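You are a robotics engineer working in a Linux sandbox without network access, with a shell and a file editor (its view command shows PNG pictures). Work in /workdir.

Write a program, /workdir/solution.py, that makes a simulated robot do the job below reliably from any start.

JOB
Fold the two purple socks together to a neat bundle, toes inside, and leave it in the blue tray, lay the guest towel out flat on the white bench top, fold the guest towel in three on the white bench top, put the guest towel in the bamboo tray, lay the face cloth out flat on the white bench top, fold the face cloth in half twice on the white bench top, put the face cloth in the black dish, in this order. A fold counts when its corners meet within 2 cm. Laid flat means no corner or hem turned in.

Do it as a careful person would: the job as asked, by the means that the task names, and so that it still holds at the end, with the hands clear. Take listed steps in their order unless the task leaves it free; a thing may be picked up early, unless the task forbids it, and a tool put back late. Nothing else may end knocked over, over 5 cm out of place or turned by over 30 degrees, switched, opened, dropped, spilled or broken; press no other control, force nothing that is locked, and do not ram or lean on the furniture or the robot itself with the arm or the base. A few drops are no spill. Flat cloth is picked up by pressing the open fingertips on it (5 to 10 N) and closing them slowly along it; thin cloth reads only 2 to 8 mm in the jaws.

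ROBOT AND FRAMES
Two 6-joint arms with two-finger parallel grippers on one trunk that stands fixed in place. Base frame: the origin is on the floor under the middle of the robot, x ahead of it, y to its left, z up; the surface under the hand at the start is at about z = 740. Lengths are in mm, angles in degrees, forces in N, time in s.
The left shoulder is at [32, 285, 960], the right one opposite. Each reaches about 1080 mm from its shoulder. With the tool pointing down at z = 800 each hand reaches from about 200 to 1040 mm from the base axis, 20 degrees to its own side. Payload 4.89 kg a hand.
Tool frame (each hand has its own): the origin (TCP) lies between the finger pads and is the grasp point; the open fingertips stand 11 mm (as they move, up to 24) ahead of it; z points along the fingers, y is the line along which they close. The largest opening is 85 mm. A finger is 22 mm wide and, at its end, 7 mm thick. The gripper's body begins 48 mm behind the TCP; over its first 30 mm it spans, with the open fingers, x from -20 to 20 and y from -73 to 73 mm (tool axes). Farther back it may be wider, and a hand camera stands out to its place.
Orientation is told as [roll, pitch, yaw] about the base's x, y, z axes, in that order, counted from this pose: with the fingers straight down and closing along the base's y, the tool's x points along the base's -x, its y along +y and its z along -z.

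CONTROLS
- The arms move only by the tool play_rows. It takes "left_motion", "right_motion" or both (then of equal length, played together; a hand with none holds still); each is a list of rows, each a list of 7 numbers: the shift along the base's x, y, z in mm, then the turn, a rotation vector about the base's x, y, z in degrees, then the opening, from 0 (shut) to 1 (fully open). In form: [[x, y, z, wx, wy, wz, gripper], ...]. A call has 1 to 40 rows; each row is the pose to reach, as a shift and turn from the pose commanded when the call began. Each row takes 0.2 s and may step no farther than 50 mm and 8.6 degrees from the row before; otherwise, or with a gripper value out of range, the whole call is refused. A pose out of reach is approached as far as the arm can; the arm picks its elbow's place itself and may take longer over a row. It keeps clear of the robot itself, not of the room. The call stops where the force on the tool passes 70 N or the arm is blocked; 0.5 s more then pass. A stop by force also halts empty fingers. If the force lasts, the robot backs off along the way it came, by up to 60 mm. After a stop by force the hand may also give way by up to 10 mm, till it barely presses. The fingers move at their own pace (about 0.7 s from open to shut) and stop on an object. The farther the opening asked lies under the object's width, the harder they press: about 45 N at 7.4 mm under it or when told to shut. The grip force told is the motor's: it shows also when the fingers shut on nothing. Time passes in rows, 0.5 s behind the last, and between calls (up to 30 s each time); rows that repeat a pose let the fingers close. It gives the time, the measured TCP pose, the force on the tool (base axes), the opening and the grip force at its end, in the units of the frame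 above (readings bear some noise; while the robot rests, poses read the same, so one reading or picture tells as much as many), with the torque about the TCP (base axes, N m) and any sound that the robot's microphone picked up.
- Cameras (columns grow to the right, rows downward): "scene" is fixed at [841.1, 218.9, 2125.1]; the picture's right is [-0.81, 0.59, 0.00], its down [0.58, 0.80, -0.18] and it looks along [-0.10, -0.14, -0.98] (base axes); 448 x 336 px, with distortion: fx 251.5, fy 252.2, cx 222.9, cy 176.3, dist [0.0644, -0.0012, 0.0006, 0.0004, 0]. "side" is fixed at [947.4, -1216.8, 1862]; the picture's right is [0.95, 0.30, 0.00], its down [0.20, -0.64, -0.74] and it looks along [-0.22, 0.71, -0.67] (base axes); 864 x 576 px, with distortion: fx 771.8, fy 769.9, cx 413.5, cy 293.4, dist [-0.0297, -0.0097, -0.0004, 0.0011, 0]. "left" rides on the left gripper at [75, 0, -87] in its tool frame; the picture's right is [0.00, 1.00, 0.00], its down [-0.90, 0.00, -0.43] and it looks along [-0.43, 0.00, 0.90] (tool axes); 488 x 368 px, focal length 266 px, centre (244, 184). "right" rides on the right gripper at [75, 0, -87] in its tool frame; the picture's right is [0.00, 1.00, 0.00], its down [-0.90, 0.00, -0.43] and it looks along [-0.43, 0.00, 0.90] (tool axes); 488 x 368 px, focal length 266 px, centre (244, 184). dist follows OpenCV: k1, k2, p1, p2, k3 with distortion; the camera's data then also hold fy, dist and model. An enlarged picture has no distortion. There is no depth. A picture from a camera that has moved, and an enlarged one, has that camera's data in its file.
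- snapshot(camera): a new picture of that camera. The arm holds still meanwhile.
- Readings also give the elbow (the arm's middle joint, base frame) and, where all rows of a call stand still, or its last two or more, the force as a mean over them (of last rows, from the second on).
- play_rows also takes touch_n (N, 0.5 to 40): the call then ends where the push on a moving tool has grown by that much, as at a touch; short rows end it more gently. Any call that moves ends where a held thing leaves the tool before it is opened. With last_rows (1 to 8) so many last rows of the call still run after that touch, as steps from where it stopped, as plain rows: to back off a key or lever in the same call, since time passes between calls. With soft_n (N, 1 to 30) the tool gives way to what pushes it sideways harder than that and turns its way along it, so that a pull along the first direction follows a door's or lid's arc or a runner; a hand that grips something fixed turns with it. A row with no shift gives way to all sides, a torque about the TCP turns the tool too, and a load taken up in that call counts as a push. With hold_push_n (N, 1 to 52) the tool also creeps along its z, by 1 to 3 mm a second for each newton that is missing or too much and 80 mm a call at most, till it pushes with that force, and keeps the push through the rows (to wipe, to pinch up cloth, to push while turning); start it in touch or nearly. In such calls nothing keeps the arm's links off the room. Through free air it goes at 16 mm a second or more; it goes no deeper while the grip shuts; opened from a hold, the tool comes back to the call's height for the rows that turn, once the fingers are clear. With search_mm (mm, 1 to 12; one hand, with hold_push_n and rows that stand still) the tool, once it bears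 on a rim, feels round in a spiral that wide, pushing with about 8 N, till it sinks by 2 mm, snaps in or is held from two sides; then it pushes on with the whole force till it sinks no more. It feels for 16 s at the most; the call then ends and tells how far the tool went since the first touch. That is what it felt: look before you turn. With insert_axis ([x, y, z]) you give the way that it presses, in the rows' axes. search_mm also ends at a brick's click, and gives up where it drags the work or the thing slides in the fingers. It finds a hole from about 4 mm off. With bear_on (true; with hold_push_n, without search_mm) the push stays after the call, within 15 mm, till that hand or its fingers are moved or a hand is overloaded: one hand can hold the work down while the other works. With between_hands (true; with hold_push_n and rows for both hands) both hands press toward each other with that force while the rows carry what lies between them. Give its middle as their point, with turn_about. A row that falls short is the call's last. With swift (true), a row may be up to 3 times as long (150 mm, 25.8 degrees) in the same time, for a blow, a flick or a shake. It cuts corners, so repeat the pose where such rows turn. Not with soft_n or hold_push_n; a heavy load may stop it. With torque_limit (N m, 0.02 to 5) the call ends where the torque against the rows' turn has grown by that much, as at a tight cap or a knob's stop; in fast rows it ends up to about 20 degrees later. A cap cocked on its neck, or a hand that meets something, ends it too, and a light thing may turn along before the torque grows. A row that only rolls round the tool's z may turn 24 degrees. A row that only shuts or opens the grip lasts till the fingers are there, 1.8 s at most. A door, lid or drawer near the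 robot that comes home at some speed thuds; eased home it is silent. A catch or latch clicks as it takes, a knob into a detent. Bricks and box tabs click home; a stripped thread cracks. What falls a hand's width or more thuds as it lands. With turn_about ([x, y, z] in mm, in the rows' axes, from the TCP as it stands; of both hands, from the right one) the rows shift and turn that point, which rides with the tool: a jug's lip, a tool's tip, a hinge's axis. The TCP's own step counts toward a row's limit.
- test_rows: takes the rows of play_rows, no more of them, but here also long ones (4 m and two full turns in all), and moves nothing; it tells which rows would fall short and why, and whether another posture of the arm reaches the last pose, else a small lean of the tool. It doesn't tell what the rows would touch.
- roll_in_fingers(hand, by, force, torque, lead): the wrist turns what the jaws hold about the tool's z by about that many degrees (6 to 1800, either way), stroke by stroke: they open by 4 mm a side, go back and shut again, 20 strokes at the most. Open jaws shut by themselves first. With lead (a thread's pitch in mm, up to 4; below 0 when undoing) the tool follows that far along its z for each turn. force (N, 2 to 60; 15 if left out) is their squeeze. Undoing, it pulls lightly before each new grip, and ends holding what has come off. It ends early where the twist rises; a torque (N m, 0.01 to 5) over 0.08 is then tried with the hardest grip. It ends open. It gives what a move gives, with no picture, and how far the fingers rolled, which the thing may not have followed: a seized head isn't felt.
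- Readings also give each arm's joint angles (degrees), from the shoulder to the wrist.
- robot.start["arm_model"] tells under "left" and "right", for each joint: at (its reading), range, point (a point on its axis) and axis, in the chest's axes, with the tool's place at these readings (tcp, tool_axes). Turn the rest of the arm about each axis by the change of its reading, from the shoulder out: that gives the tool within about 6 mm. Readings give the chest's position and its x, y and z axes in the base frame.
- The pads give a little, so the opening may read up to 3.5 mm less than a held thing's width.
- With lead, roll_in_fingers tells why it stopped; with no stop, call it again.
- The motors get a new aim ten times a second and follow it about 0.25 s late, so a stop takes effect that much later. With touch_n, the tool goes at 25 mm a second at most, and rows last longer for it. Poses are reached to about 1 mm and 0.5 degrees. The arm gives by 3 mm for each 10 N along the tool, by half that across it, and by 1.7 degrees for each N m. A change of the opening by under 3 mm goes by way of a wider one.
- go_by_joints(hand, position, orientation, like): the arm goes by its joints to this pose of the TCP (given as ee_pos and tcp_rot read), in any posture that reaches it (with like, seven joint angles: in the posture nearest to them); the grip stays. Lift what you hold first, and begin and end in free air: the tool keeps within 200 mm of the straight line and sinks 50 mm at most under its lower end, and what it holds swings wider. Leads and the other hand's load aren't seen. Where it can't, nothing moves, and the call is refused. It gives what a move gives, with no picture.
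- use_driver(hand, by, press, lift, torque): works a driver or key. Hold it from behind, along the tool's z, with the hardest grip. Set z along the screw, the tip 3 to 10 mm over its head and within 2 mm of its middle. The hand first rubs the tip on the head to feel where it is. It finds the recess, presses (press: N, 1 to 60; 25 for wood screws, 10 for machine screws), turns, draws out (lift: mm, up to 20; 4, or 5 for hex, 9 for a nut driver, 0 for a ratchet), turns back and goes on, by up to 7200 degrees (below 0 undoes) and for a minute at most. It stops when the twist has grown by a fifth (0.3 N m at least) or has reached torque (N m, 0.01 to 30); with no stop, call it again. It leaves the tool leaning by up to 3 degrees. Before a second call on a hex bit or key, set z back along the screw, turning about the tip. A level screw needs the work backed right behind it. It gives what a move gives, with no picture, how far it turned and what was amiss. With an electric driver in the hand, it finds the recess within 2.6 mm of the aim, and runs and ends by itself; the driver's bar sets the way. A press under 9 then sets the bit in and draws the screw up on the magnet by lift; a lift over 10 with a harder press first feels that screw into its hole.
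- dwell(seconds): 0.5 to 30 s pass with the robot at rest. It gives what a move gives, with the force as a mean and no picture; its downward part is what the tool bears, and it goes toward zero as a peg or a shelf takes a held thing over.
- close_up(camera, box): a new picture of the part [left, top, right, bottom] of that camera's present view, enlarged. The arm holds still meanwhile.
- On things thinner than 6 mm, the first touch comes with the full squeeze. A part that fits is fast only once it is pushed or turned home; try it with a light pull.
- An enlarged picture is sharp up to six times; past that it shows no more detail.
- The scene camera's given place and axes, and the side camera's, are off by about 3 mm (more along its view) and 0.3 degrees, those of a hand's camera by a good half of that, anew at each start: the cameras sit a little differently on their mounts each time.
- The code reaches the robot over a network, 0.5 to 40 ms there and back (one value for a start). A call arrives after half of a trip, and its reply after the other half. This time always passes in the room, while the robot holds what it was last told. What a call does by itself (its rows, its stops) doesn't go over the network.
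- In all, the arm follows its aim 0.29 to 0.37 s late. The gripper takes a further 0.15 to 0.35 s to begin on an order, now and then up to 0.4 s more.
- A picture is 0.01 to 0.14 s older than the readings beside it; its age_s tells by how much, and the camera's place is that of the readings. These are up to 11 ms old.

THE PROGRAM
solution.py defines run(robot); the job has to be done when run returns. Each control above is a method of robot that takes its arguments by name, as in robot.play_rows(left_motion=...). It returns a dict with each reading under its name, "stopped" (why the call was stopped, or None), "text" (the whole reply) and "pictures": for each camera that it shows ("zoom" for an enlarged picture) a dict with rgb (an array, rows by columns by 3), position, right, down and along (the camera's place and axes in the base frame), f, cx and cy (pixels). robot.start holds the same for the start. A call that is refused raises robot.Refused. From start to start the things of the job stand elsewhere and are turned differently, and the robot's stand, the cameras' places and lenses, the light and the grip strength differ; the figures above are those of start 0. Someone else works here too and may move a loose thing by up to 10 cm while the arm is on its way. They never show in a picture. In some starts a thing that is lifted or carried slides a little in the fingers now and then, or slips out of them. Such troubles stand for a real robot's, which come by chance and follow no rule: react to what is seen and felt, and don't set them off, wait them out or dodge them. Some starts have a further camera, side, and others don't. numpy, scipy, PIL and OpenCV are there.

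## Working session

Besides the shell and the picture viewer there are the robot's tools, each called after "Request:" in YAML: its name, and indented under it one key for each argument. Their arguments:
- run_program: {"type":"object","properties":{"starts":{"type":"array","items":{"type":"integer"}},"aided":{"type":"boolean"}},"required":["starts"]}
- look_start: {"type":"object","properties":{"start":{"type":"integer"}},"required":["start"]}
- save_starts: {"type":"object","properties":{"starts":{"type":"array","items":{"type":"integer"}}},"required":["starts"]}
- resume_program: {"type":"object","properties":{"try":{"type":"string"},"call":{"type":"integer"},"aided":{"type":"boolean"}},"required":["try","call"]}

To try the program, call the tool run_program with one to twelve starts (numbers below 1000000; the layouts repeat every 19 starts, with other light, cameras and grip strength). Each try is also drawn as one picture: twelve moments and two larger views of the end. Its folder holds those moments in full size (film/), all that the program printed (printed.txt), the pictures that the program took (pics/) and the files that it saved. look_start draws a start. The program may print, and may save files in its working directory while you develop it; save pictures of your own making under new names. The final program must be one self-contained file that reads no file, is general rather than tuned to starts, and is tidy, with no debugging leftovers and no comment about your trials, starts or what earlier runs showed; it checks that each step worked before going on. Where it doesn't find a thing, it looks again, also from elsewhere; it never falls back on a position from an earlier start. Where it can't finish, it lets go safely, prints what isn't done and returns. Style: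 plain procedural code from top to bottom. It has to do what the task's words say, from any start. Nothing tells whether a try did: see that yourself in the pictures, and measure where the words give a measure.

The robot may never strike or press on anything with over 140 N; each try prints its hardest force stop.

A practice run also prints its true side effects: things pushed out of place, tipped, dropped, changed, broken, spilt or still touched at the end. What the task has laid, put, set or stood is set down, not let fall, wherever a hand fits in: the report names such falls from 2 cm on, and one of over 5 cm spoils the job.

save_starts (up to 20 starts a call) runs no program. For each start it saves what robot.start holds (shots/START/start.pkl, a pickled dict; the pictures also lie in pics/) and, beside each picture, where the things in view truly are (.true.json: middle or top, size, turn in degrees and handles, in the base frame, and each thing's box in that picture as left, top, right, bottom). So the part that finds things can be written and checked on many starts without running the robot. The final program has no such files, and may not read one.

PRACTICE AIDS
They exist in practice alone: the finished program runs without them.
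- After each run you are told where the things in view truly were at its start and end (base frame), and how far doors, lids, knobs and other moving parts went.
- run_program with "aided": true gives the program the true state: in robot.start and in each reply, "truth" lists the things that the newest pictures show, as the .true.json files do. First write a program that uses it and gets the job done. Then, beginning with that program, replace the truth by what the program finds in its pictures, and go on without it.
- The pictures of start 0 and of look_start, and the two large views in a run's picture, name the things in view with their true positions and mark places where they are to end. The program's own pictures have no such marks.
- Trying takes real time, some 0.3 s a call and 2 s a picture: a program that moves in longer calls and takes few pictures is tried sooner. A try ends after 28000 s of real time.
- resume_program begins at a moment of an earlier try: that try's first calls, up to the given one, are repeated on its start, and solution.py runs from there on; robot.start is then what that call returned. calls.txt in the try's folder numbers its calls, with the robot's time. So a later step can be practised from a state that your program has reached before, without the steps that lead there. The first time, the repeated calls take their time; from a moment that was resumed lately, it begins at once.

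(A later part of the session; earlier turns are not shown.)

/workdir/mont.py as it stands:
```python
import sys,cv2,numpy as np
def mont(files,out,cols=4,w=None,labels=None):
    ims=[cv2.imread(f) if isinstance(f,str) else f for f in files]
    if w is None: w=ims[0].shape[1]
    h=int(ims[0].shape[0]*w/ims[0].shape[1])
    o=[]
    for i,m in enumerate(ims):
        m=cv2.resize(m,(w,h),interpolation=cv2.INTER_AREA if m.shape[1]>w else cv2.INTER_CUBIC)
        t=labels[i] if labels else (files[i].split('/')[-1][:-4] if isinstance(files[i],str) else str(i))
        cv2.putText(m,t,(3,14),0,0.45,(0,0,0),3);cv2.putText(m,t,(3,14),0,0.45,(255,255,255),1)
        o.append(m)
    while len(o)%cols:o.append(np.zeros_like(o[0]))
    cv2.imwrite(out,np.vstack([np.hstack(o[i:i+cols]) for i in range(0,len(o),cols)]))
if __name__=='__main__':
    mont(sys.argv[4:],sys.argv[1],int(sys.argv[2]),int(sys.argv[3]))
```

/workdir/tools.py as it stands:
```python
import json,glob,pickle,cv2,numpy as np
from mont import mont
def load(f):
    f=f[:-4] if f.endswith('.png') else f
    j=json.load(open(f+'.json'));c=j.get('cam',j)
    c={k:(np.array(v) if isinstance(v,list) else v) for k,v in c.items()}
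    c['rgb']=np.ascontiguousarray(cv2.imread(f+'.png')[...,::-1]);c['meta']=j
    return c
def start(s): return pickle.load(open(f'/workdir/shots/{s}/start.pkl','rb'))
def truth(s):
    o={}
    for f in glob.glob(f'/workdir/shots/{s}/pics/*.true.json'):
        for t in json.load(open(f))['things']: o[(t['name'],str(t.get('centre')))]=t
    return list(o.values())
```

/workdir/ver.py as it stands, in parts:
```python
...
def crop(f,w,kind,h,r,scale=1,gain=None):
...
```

View /workdir/v/018_socks.png

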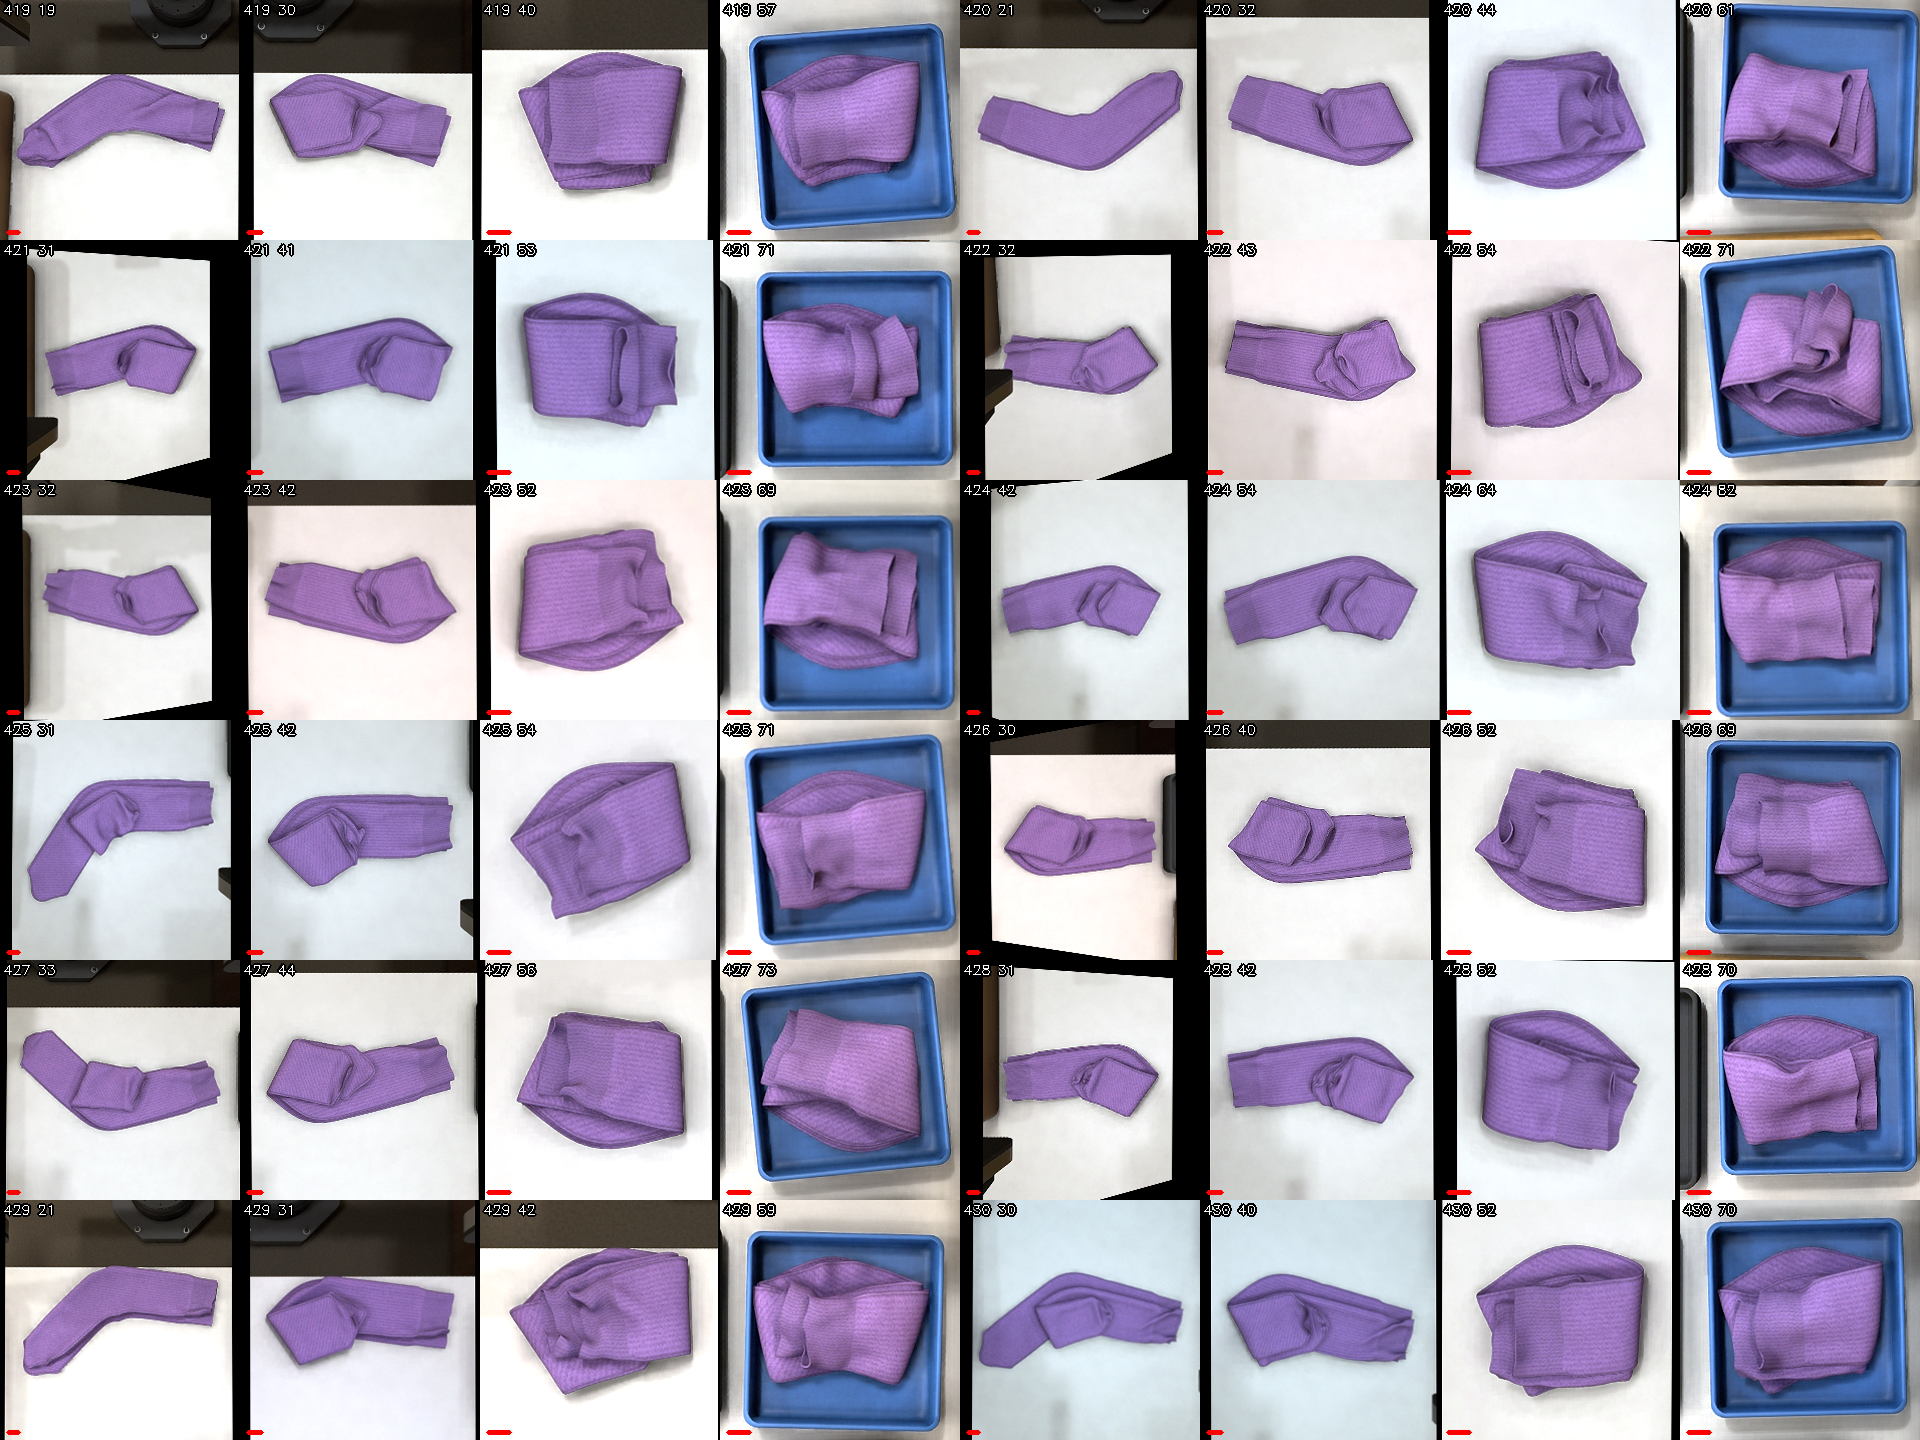

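View /workdir/v/018_towel_tray.png

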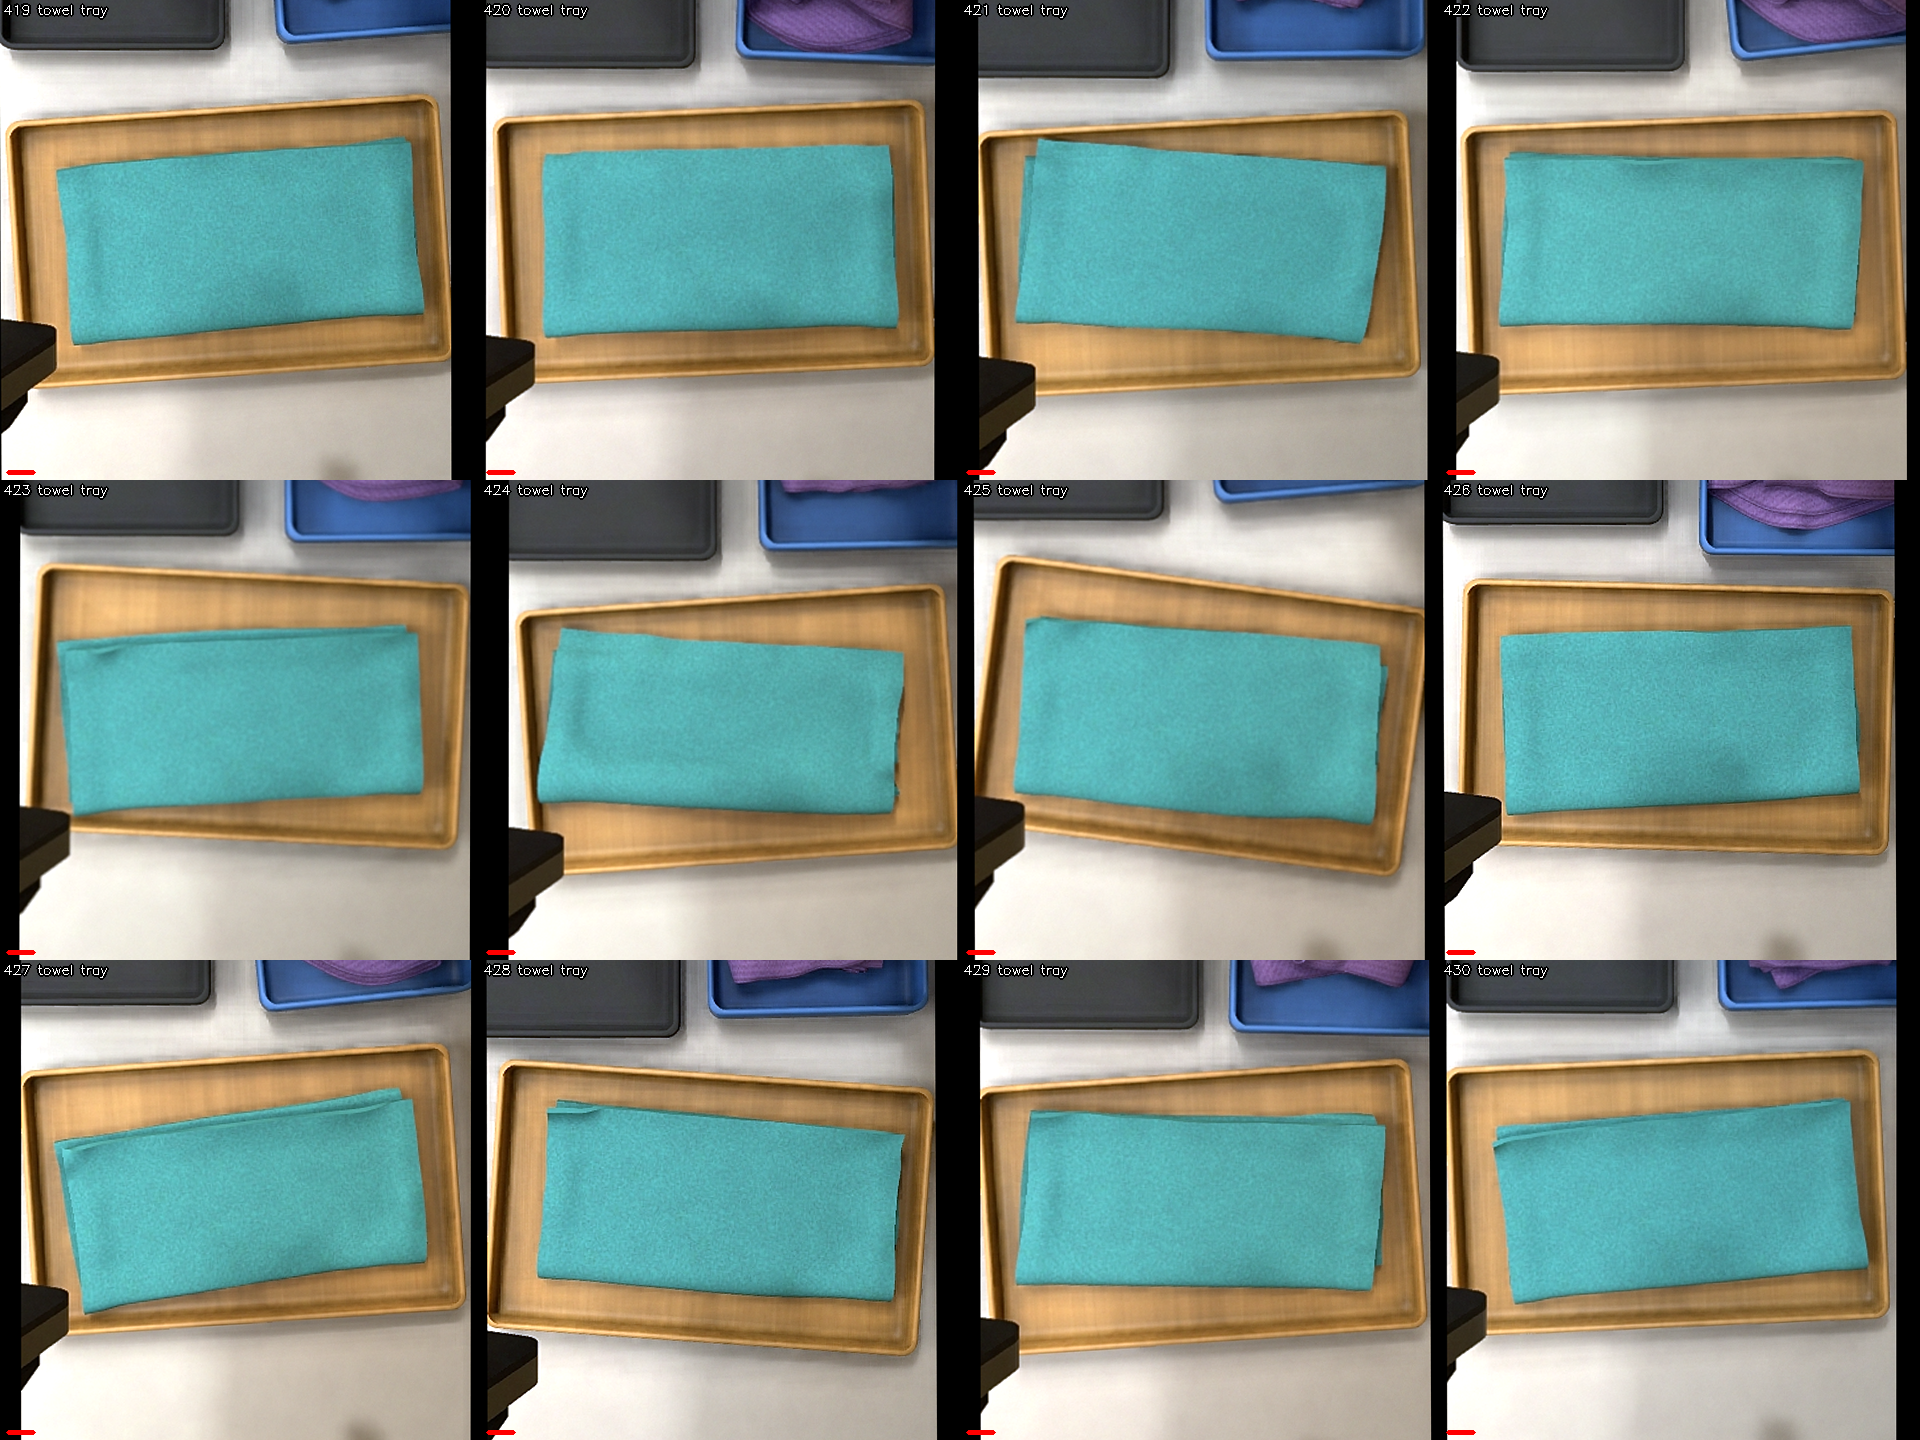

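View /workdir/v/018_cloth_tray.png

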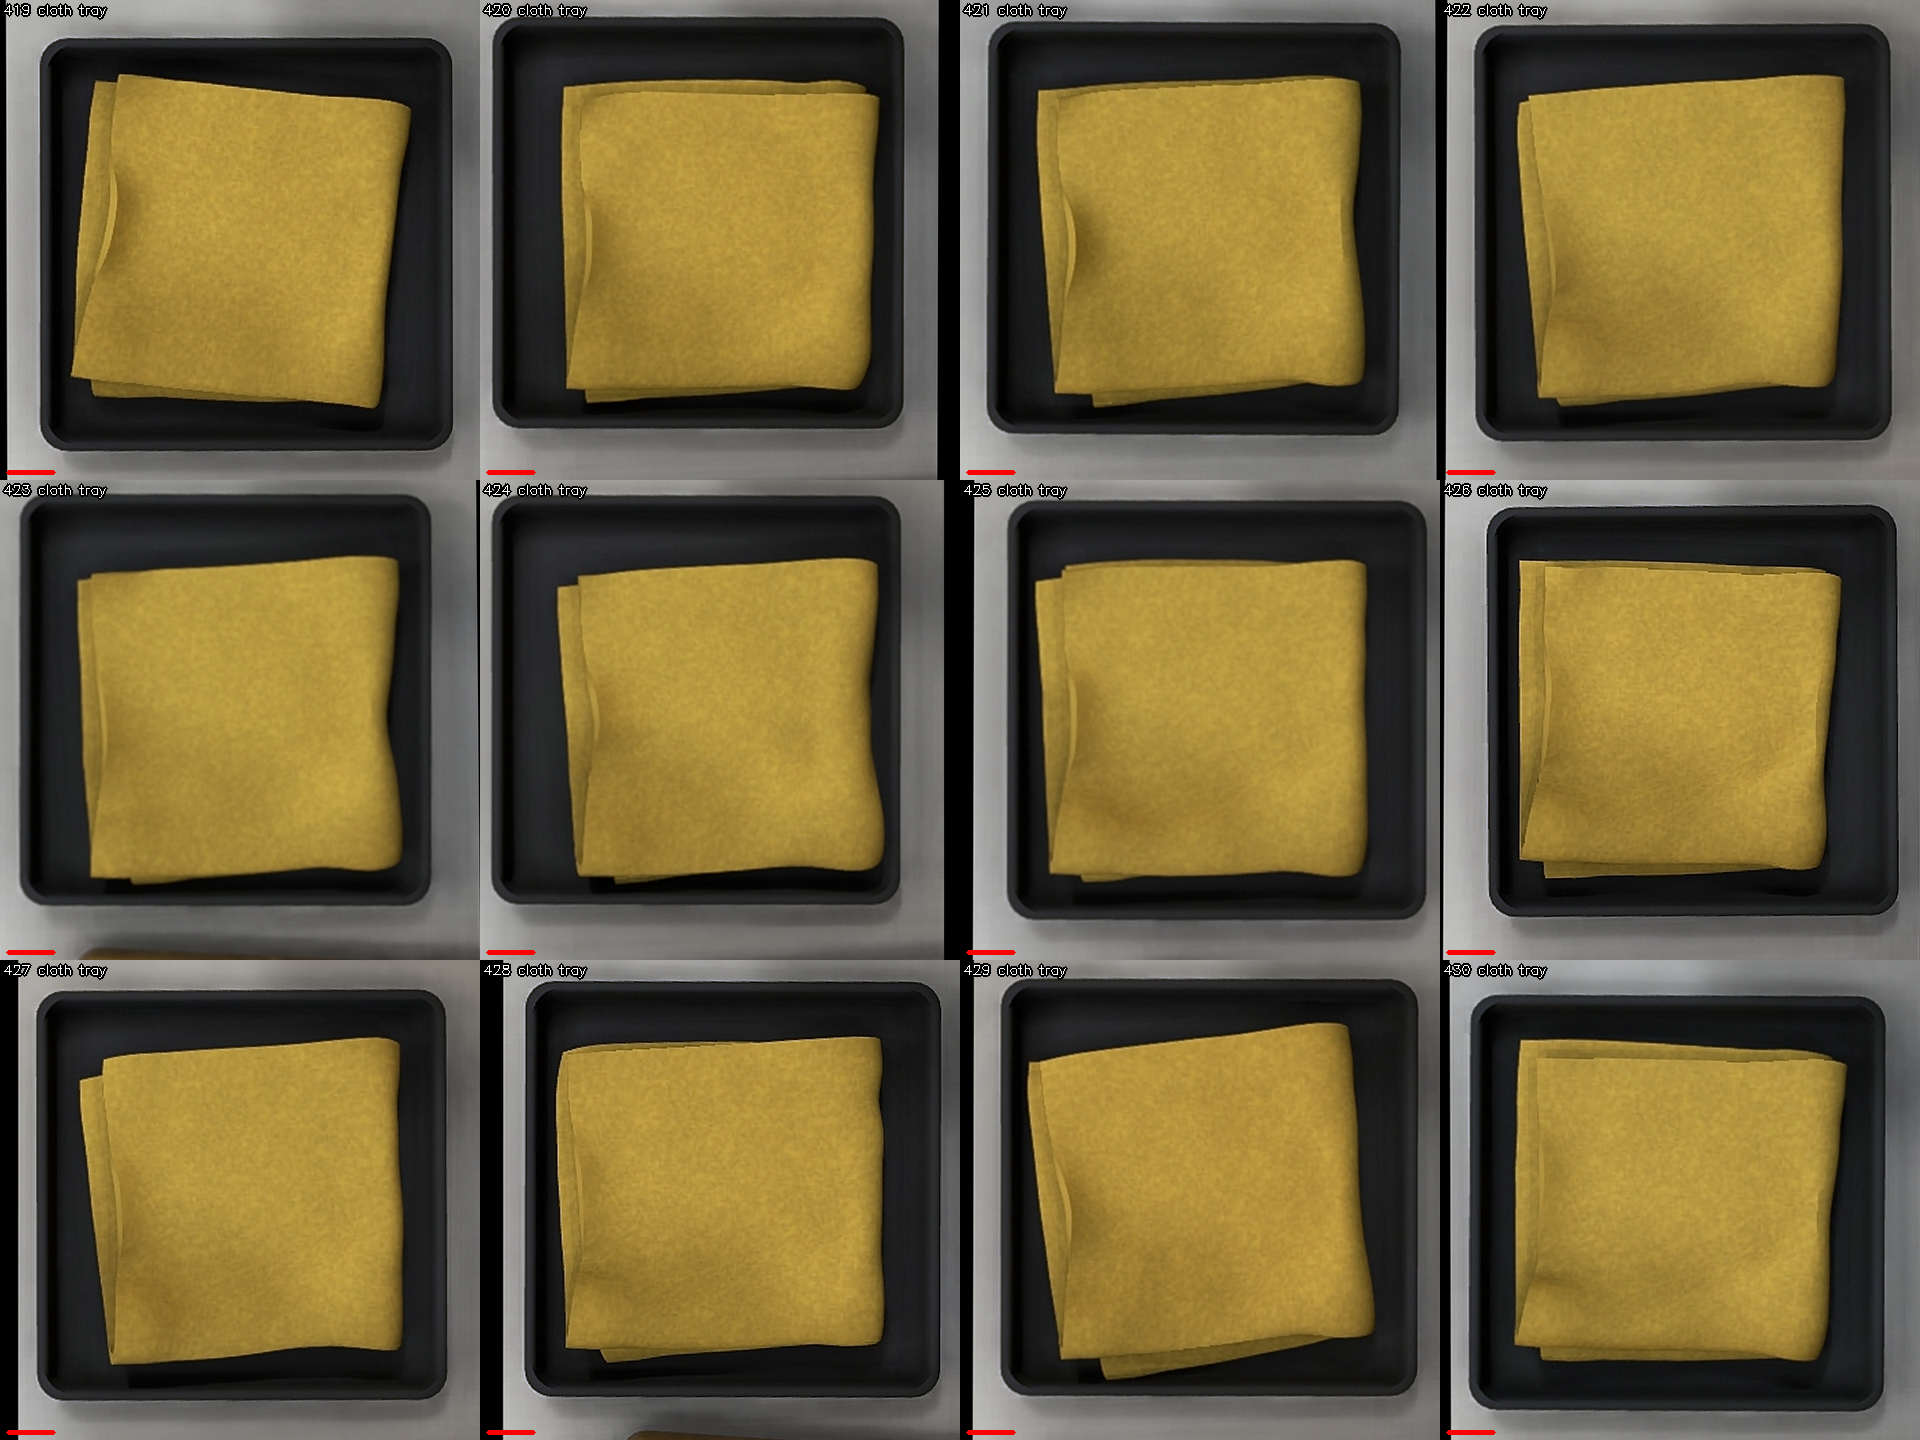

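```bash
cd /workdir && python - <<'EOF'
from ver import *
R=pickle.load(open('/tmp/R018.pkl','rb'))
ims=[];L=[]
def add(s,f,kind,h,r):
    ims.append(crop(f,R[s][0],kind,h,r,320/r)[0]);L.append(f'{s} {kind} {f.split("/")[-1]}')
add(422,R[422][1]['sock'][-2],'sock',15,100);add(422,R[422][1]['sock'][-1],'sock',20,100)
add(424,R[424][1]['towel'][2],'towel',10,170);add(424,R[424][1]['towel'][3],'towel',17,170)
add(429,R[429][1]['cloth'][2],'cloth',12,95);add(429,R[429][1]['cloth'][3],'cloth',17,95)
mont(ims,'v/018_doubt.png',3,640,L)
S=range(419,431)
for kind,H,RR in(('towel',(2,6,10),(235,165,165)),('cloth',(2,6,12),(155,155,90))):
    ims=[];L=[]
    for s in S:
        for i in range(3):ims.append(crop(R[s][1][kind][i],R[s][0],kind,H[i],RR[i],160/RR[i])[0]);L.append(str(s))
    mont(ims,f'v/018_{kind}_stages.png',6,320,L)
EOF
```

```text
(no output)
```

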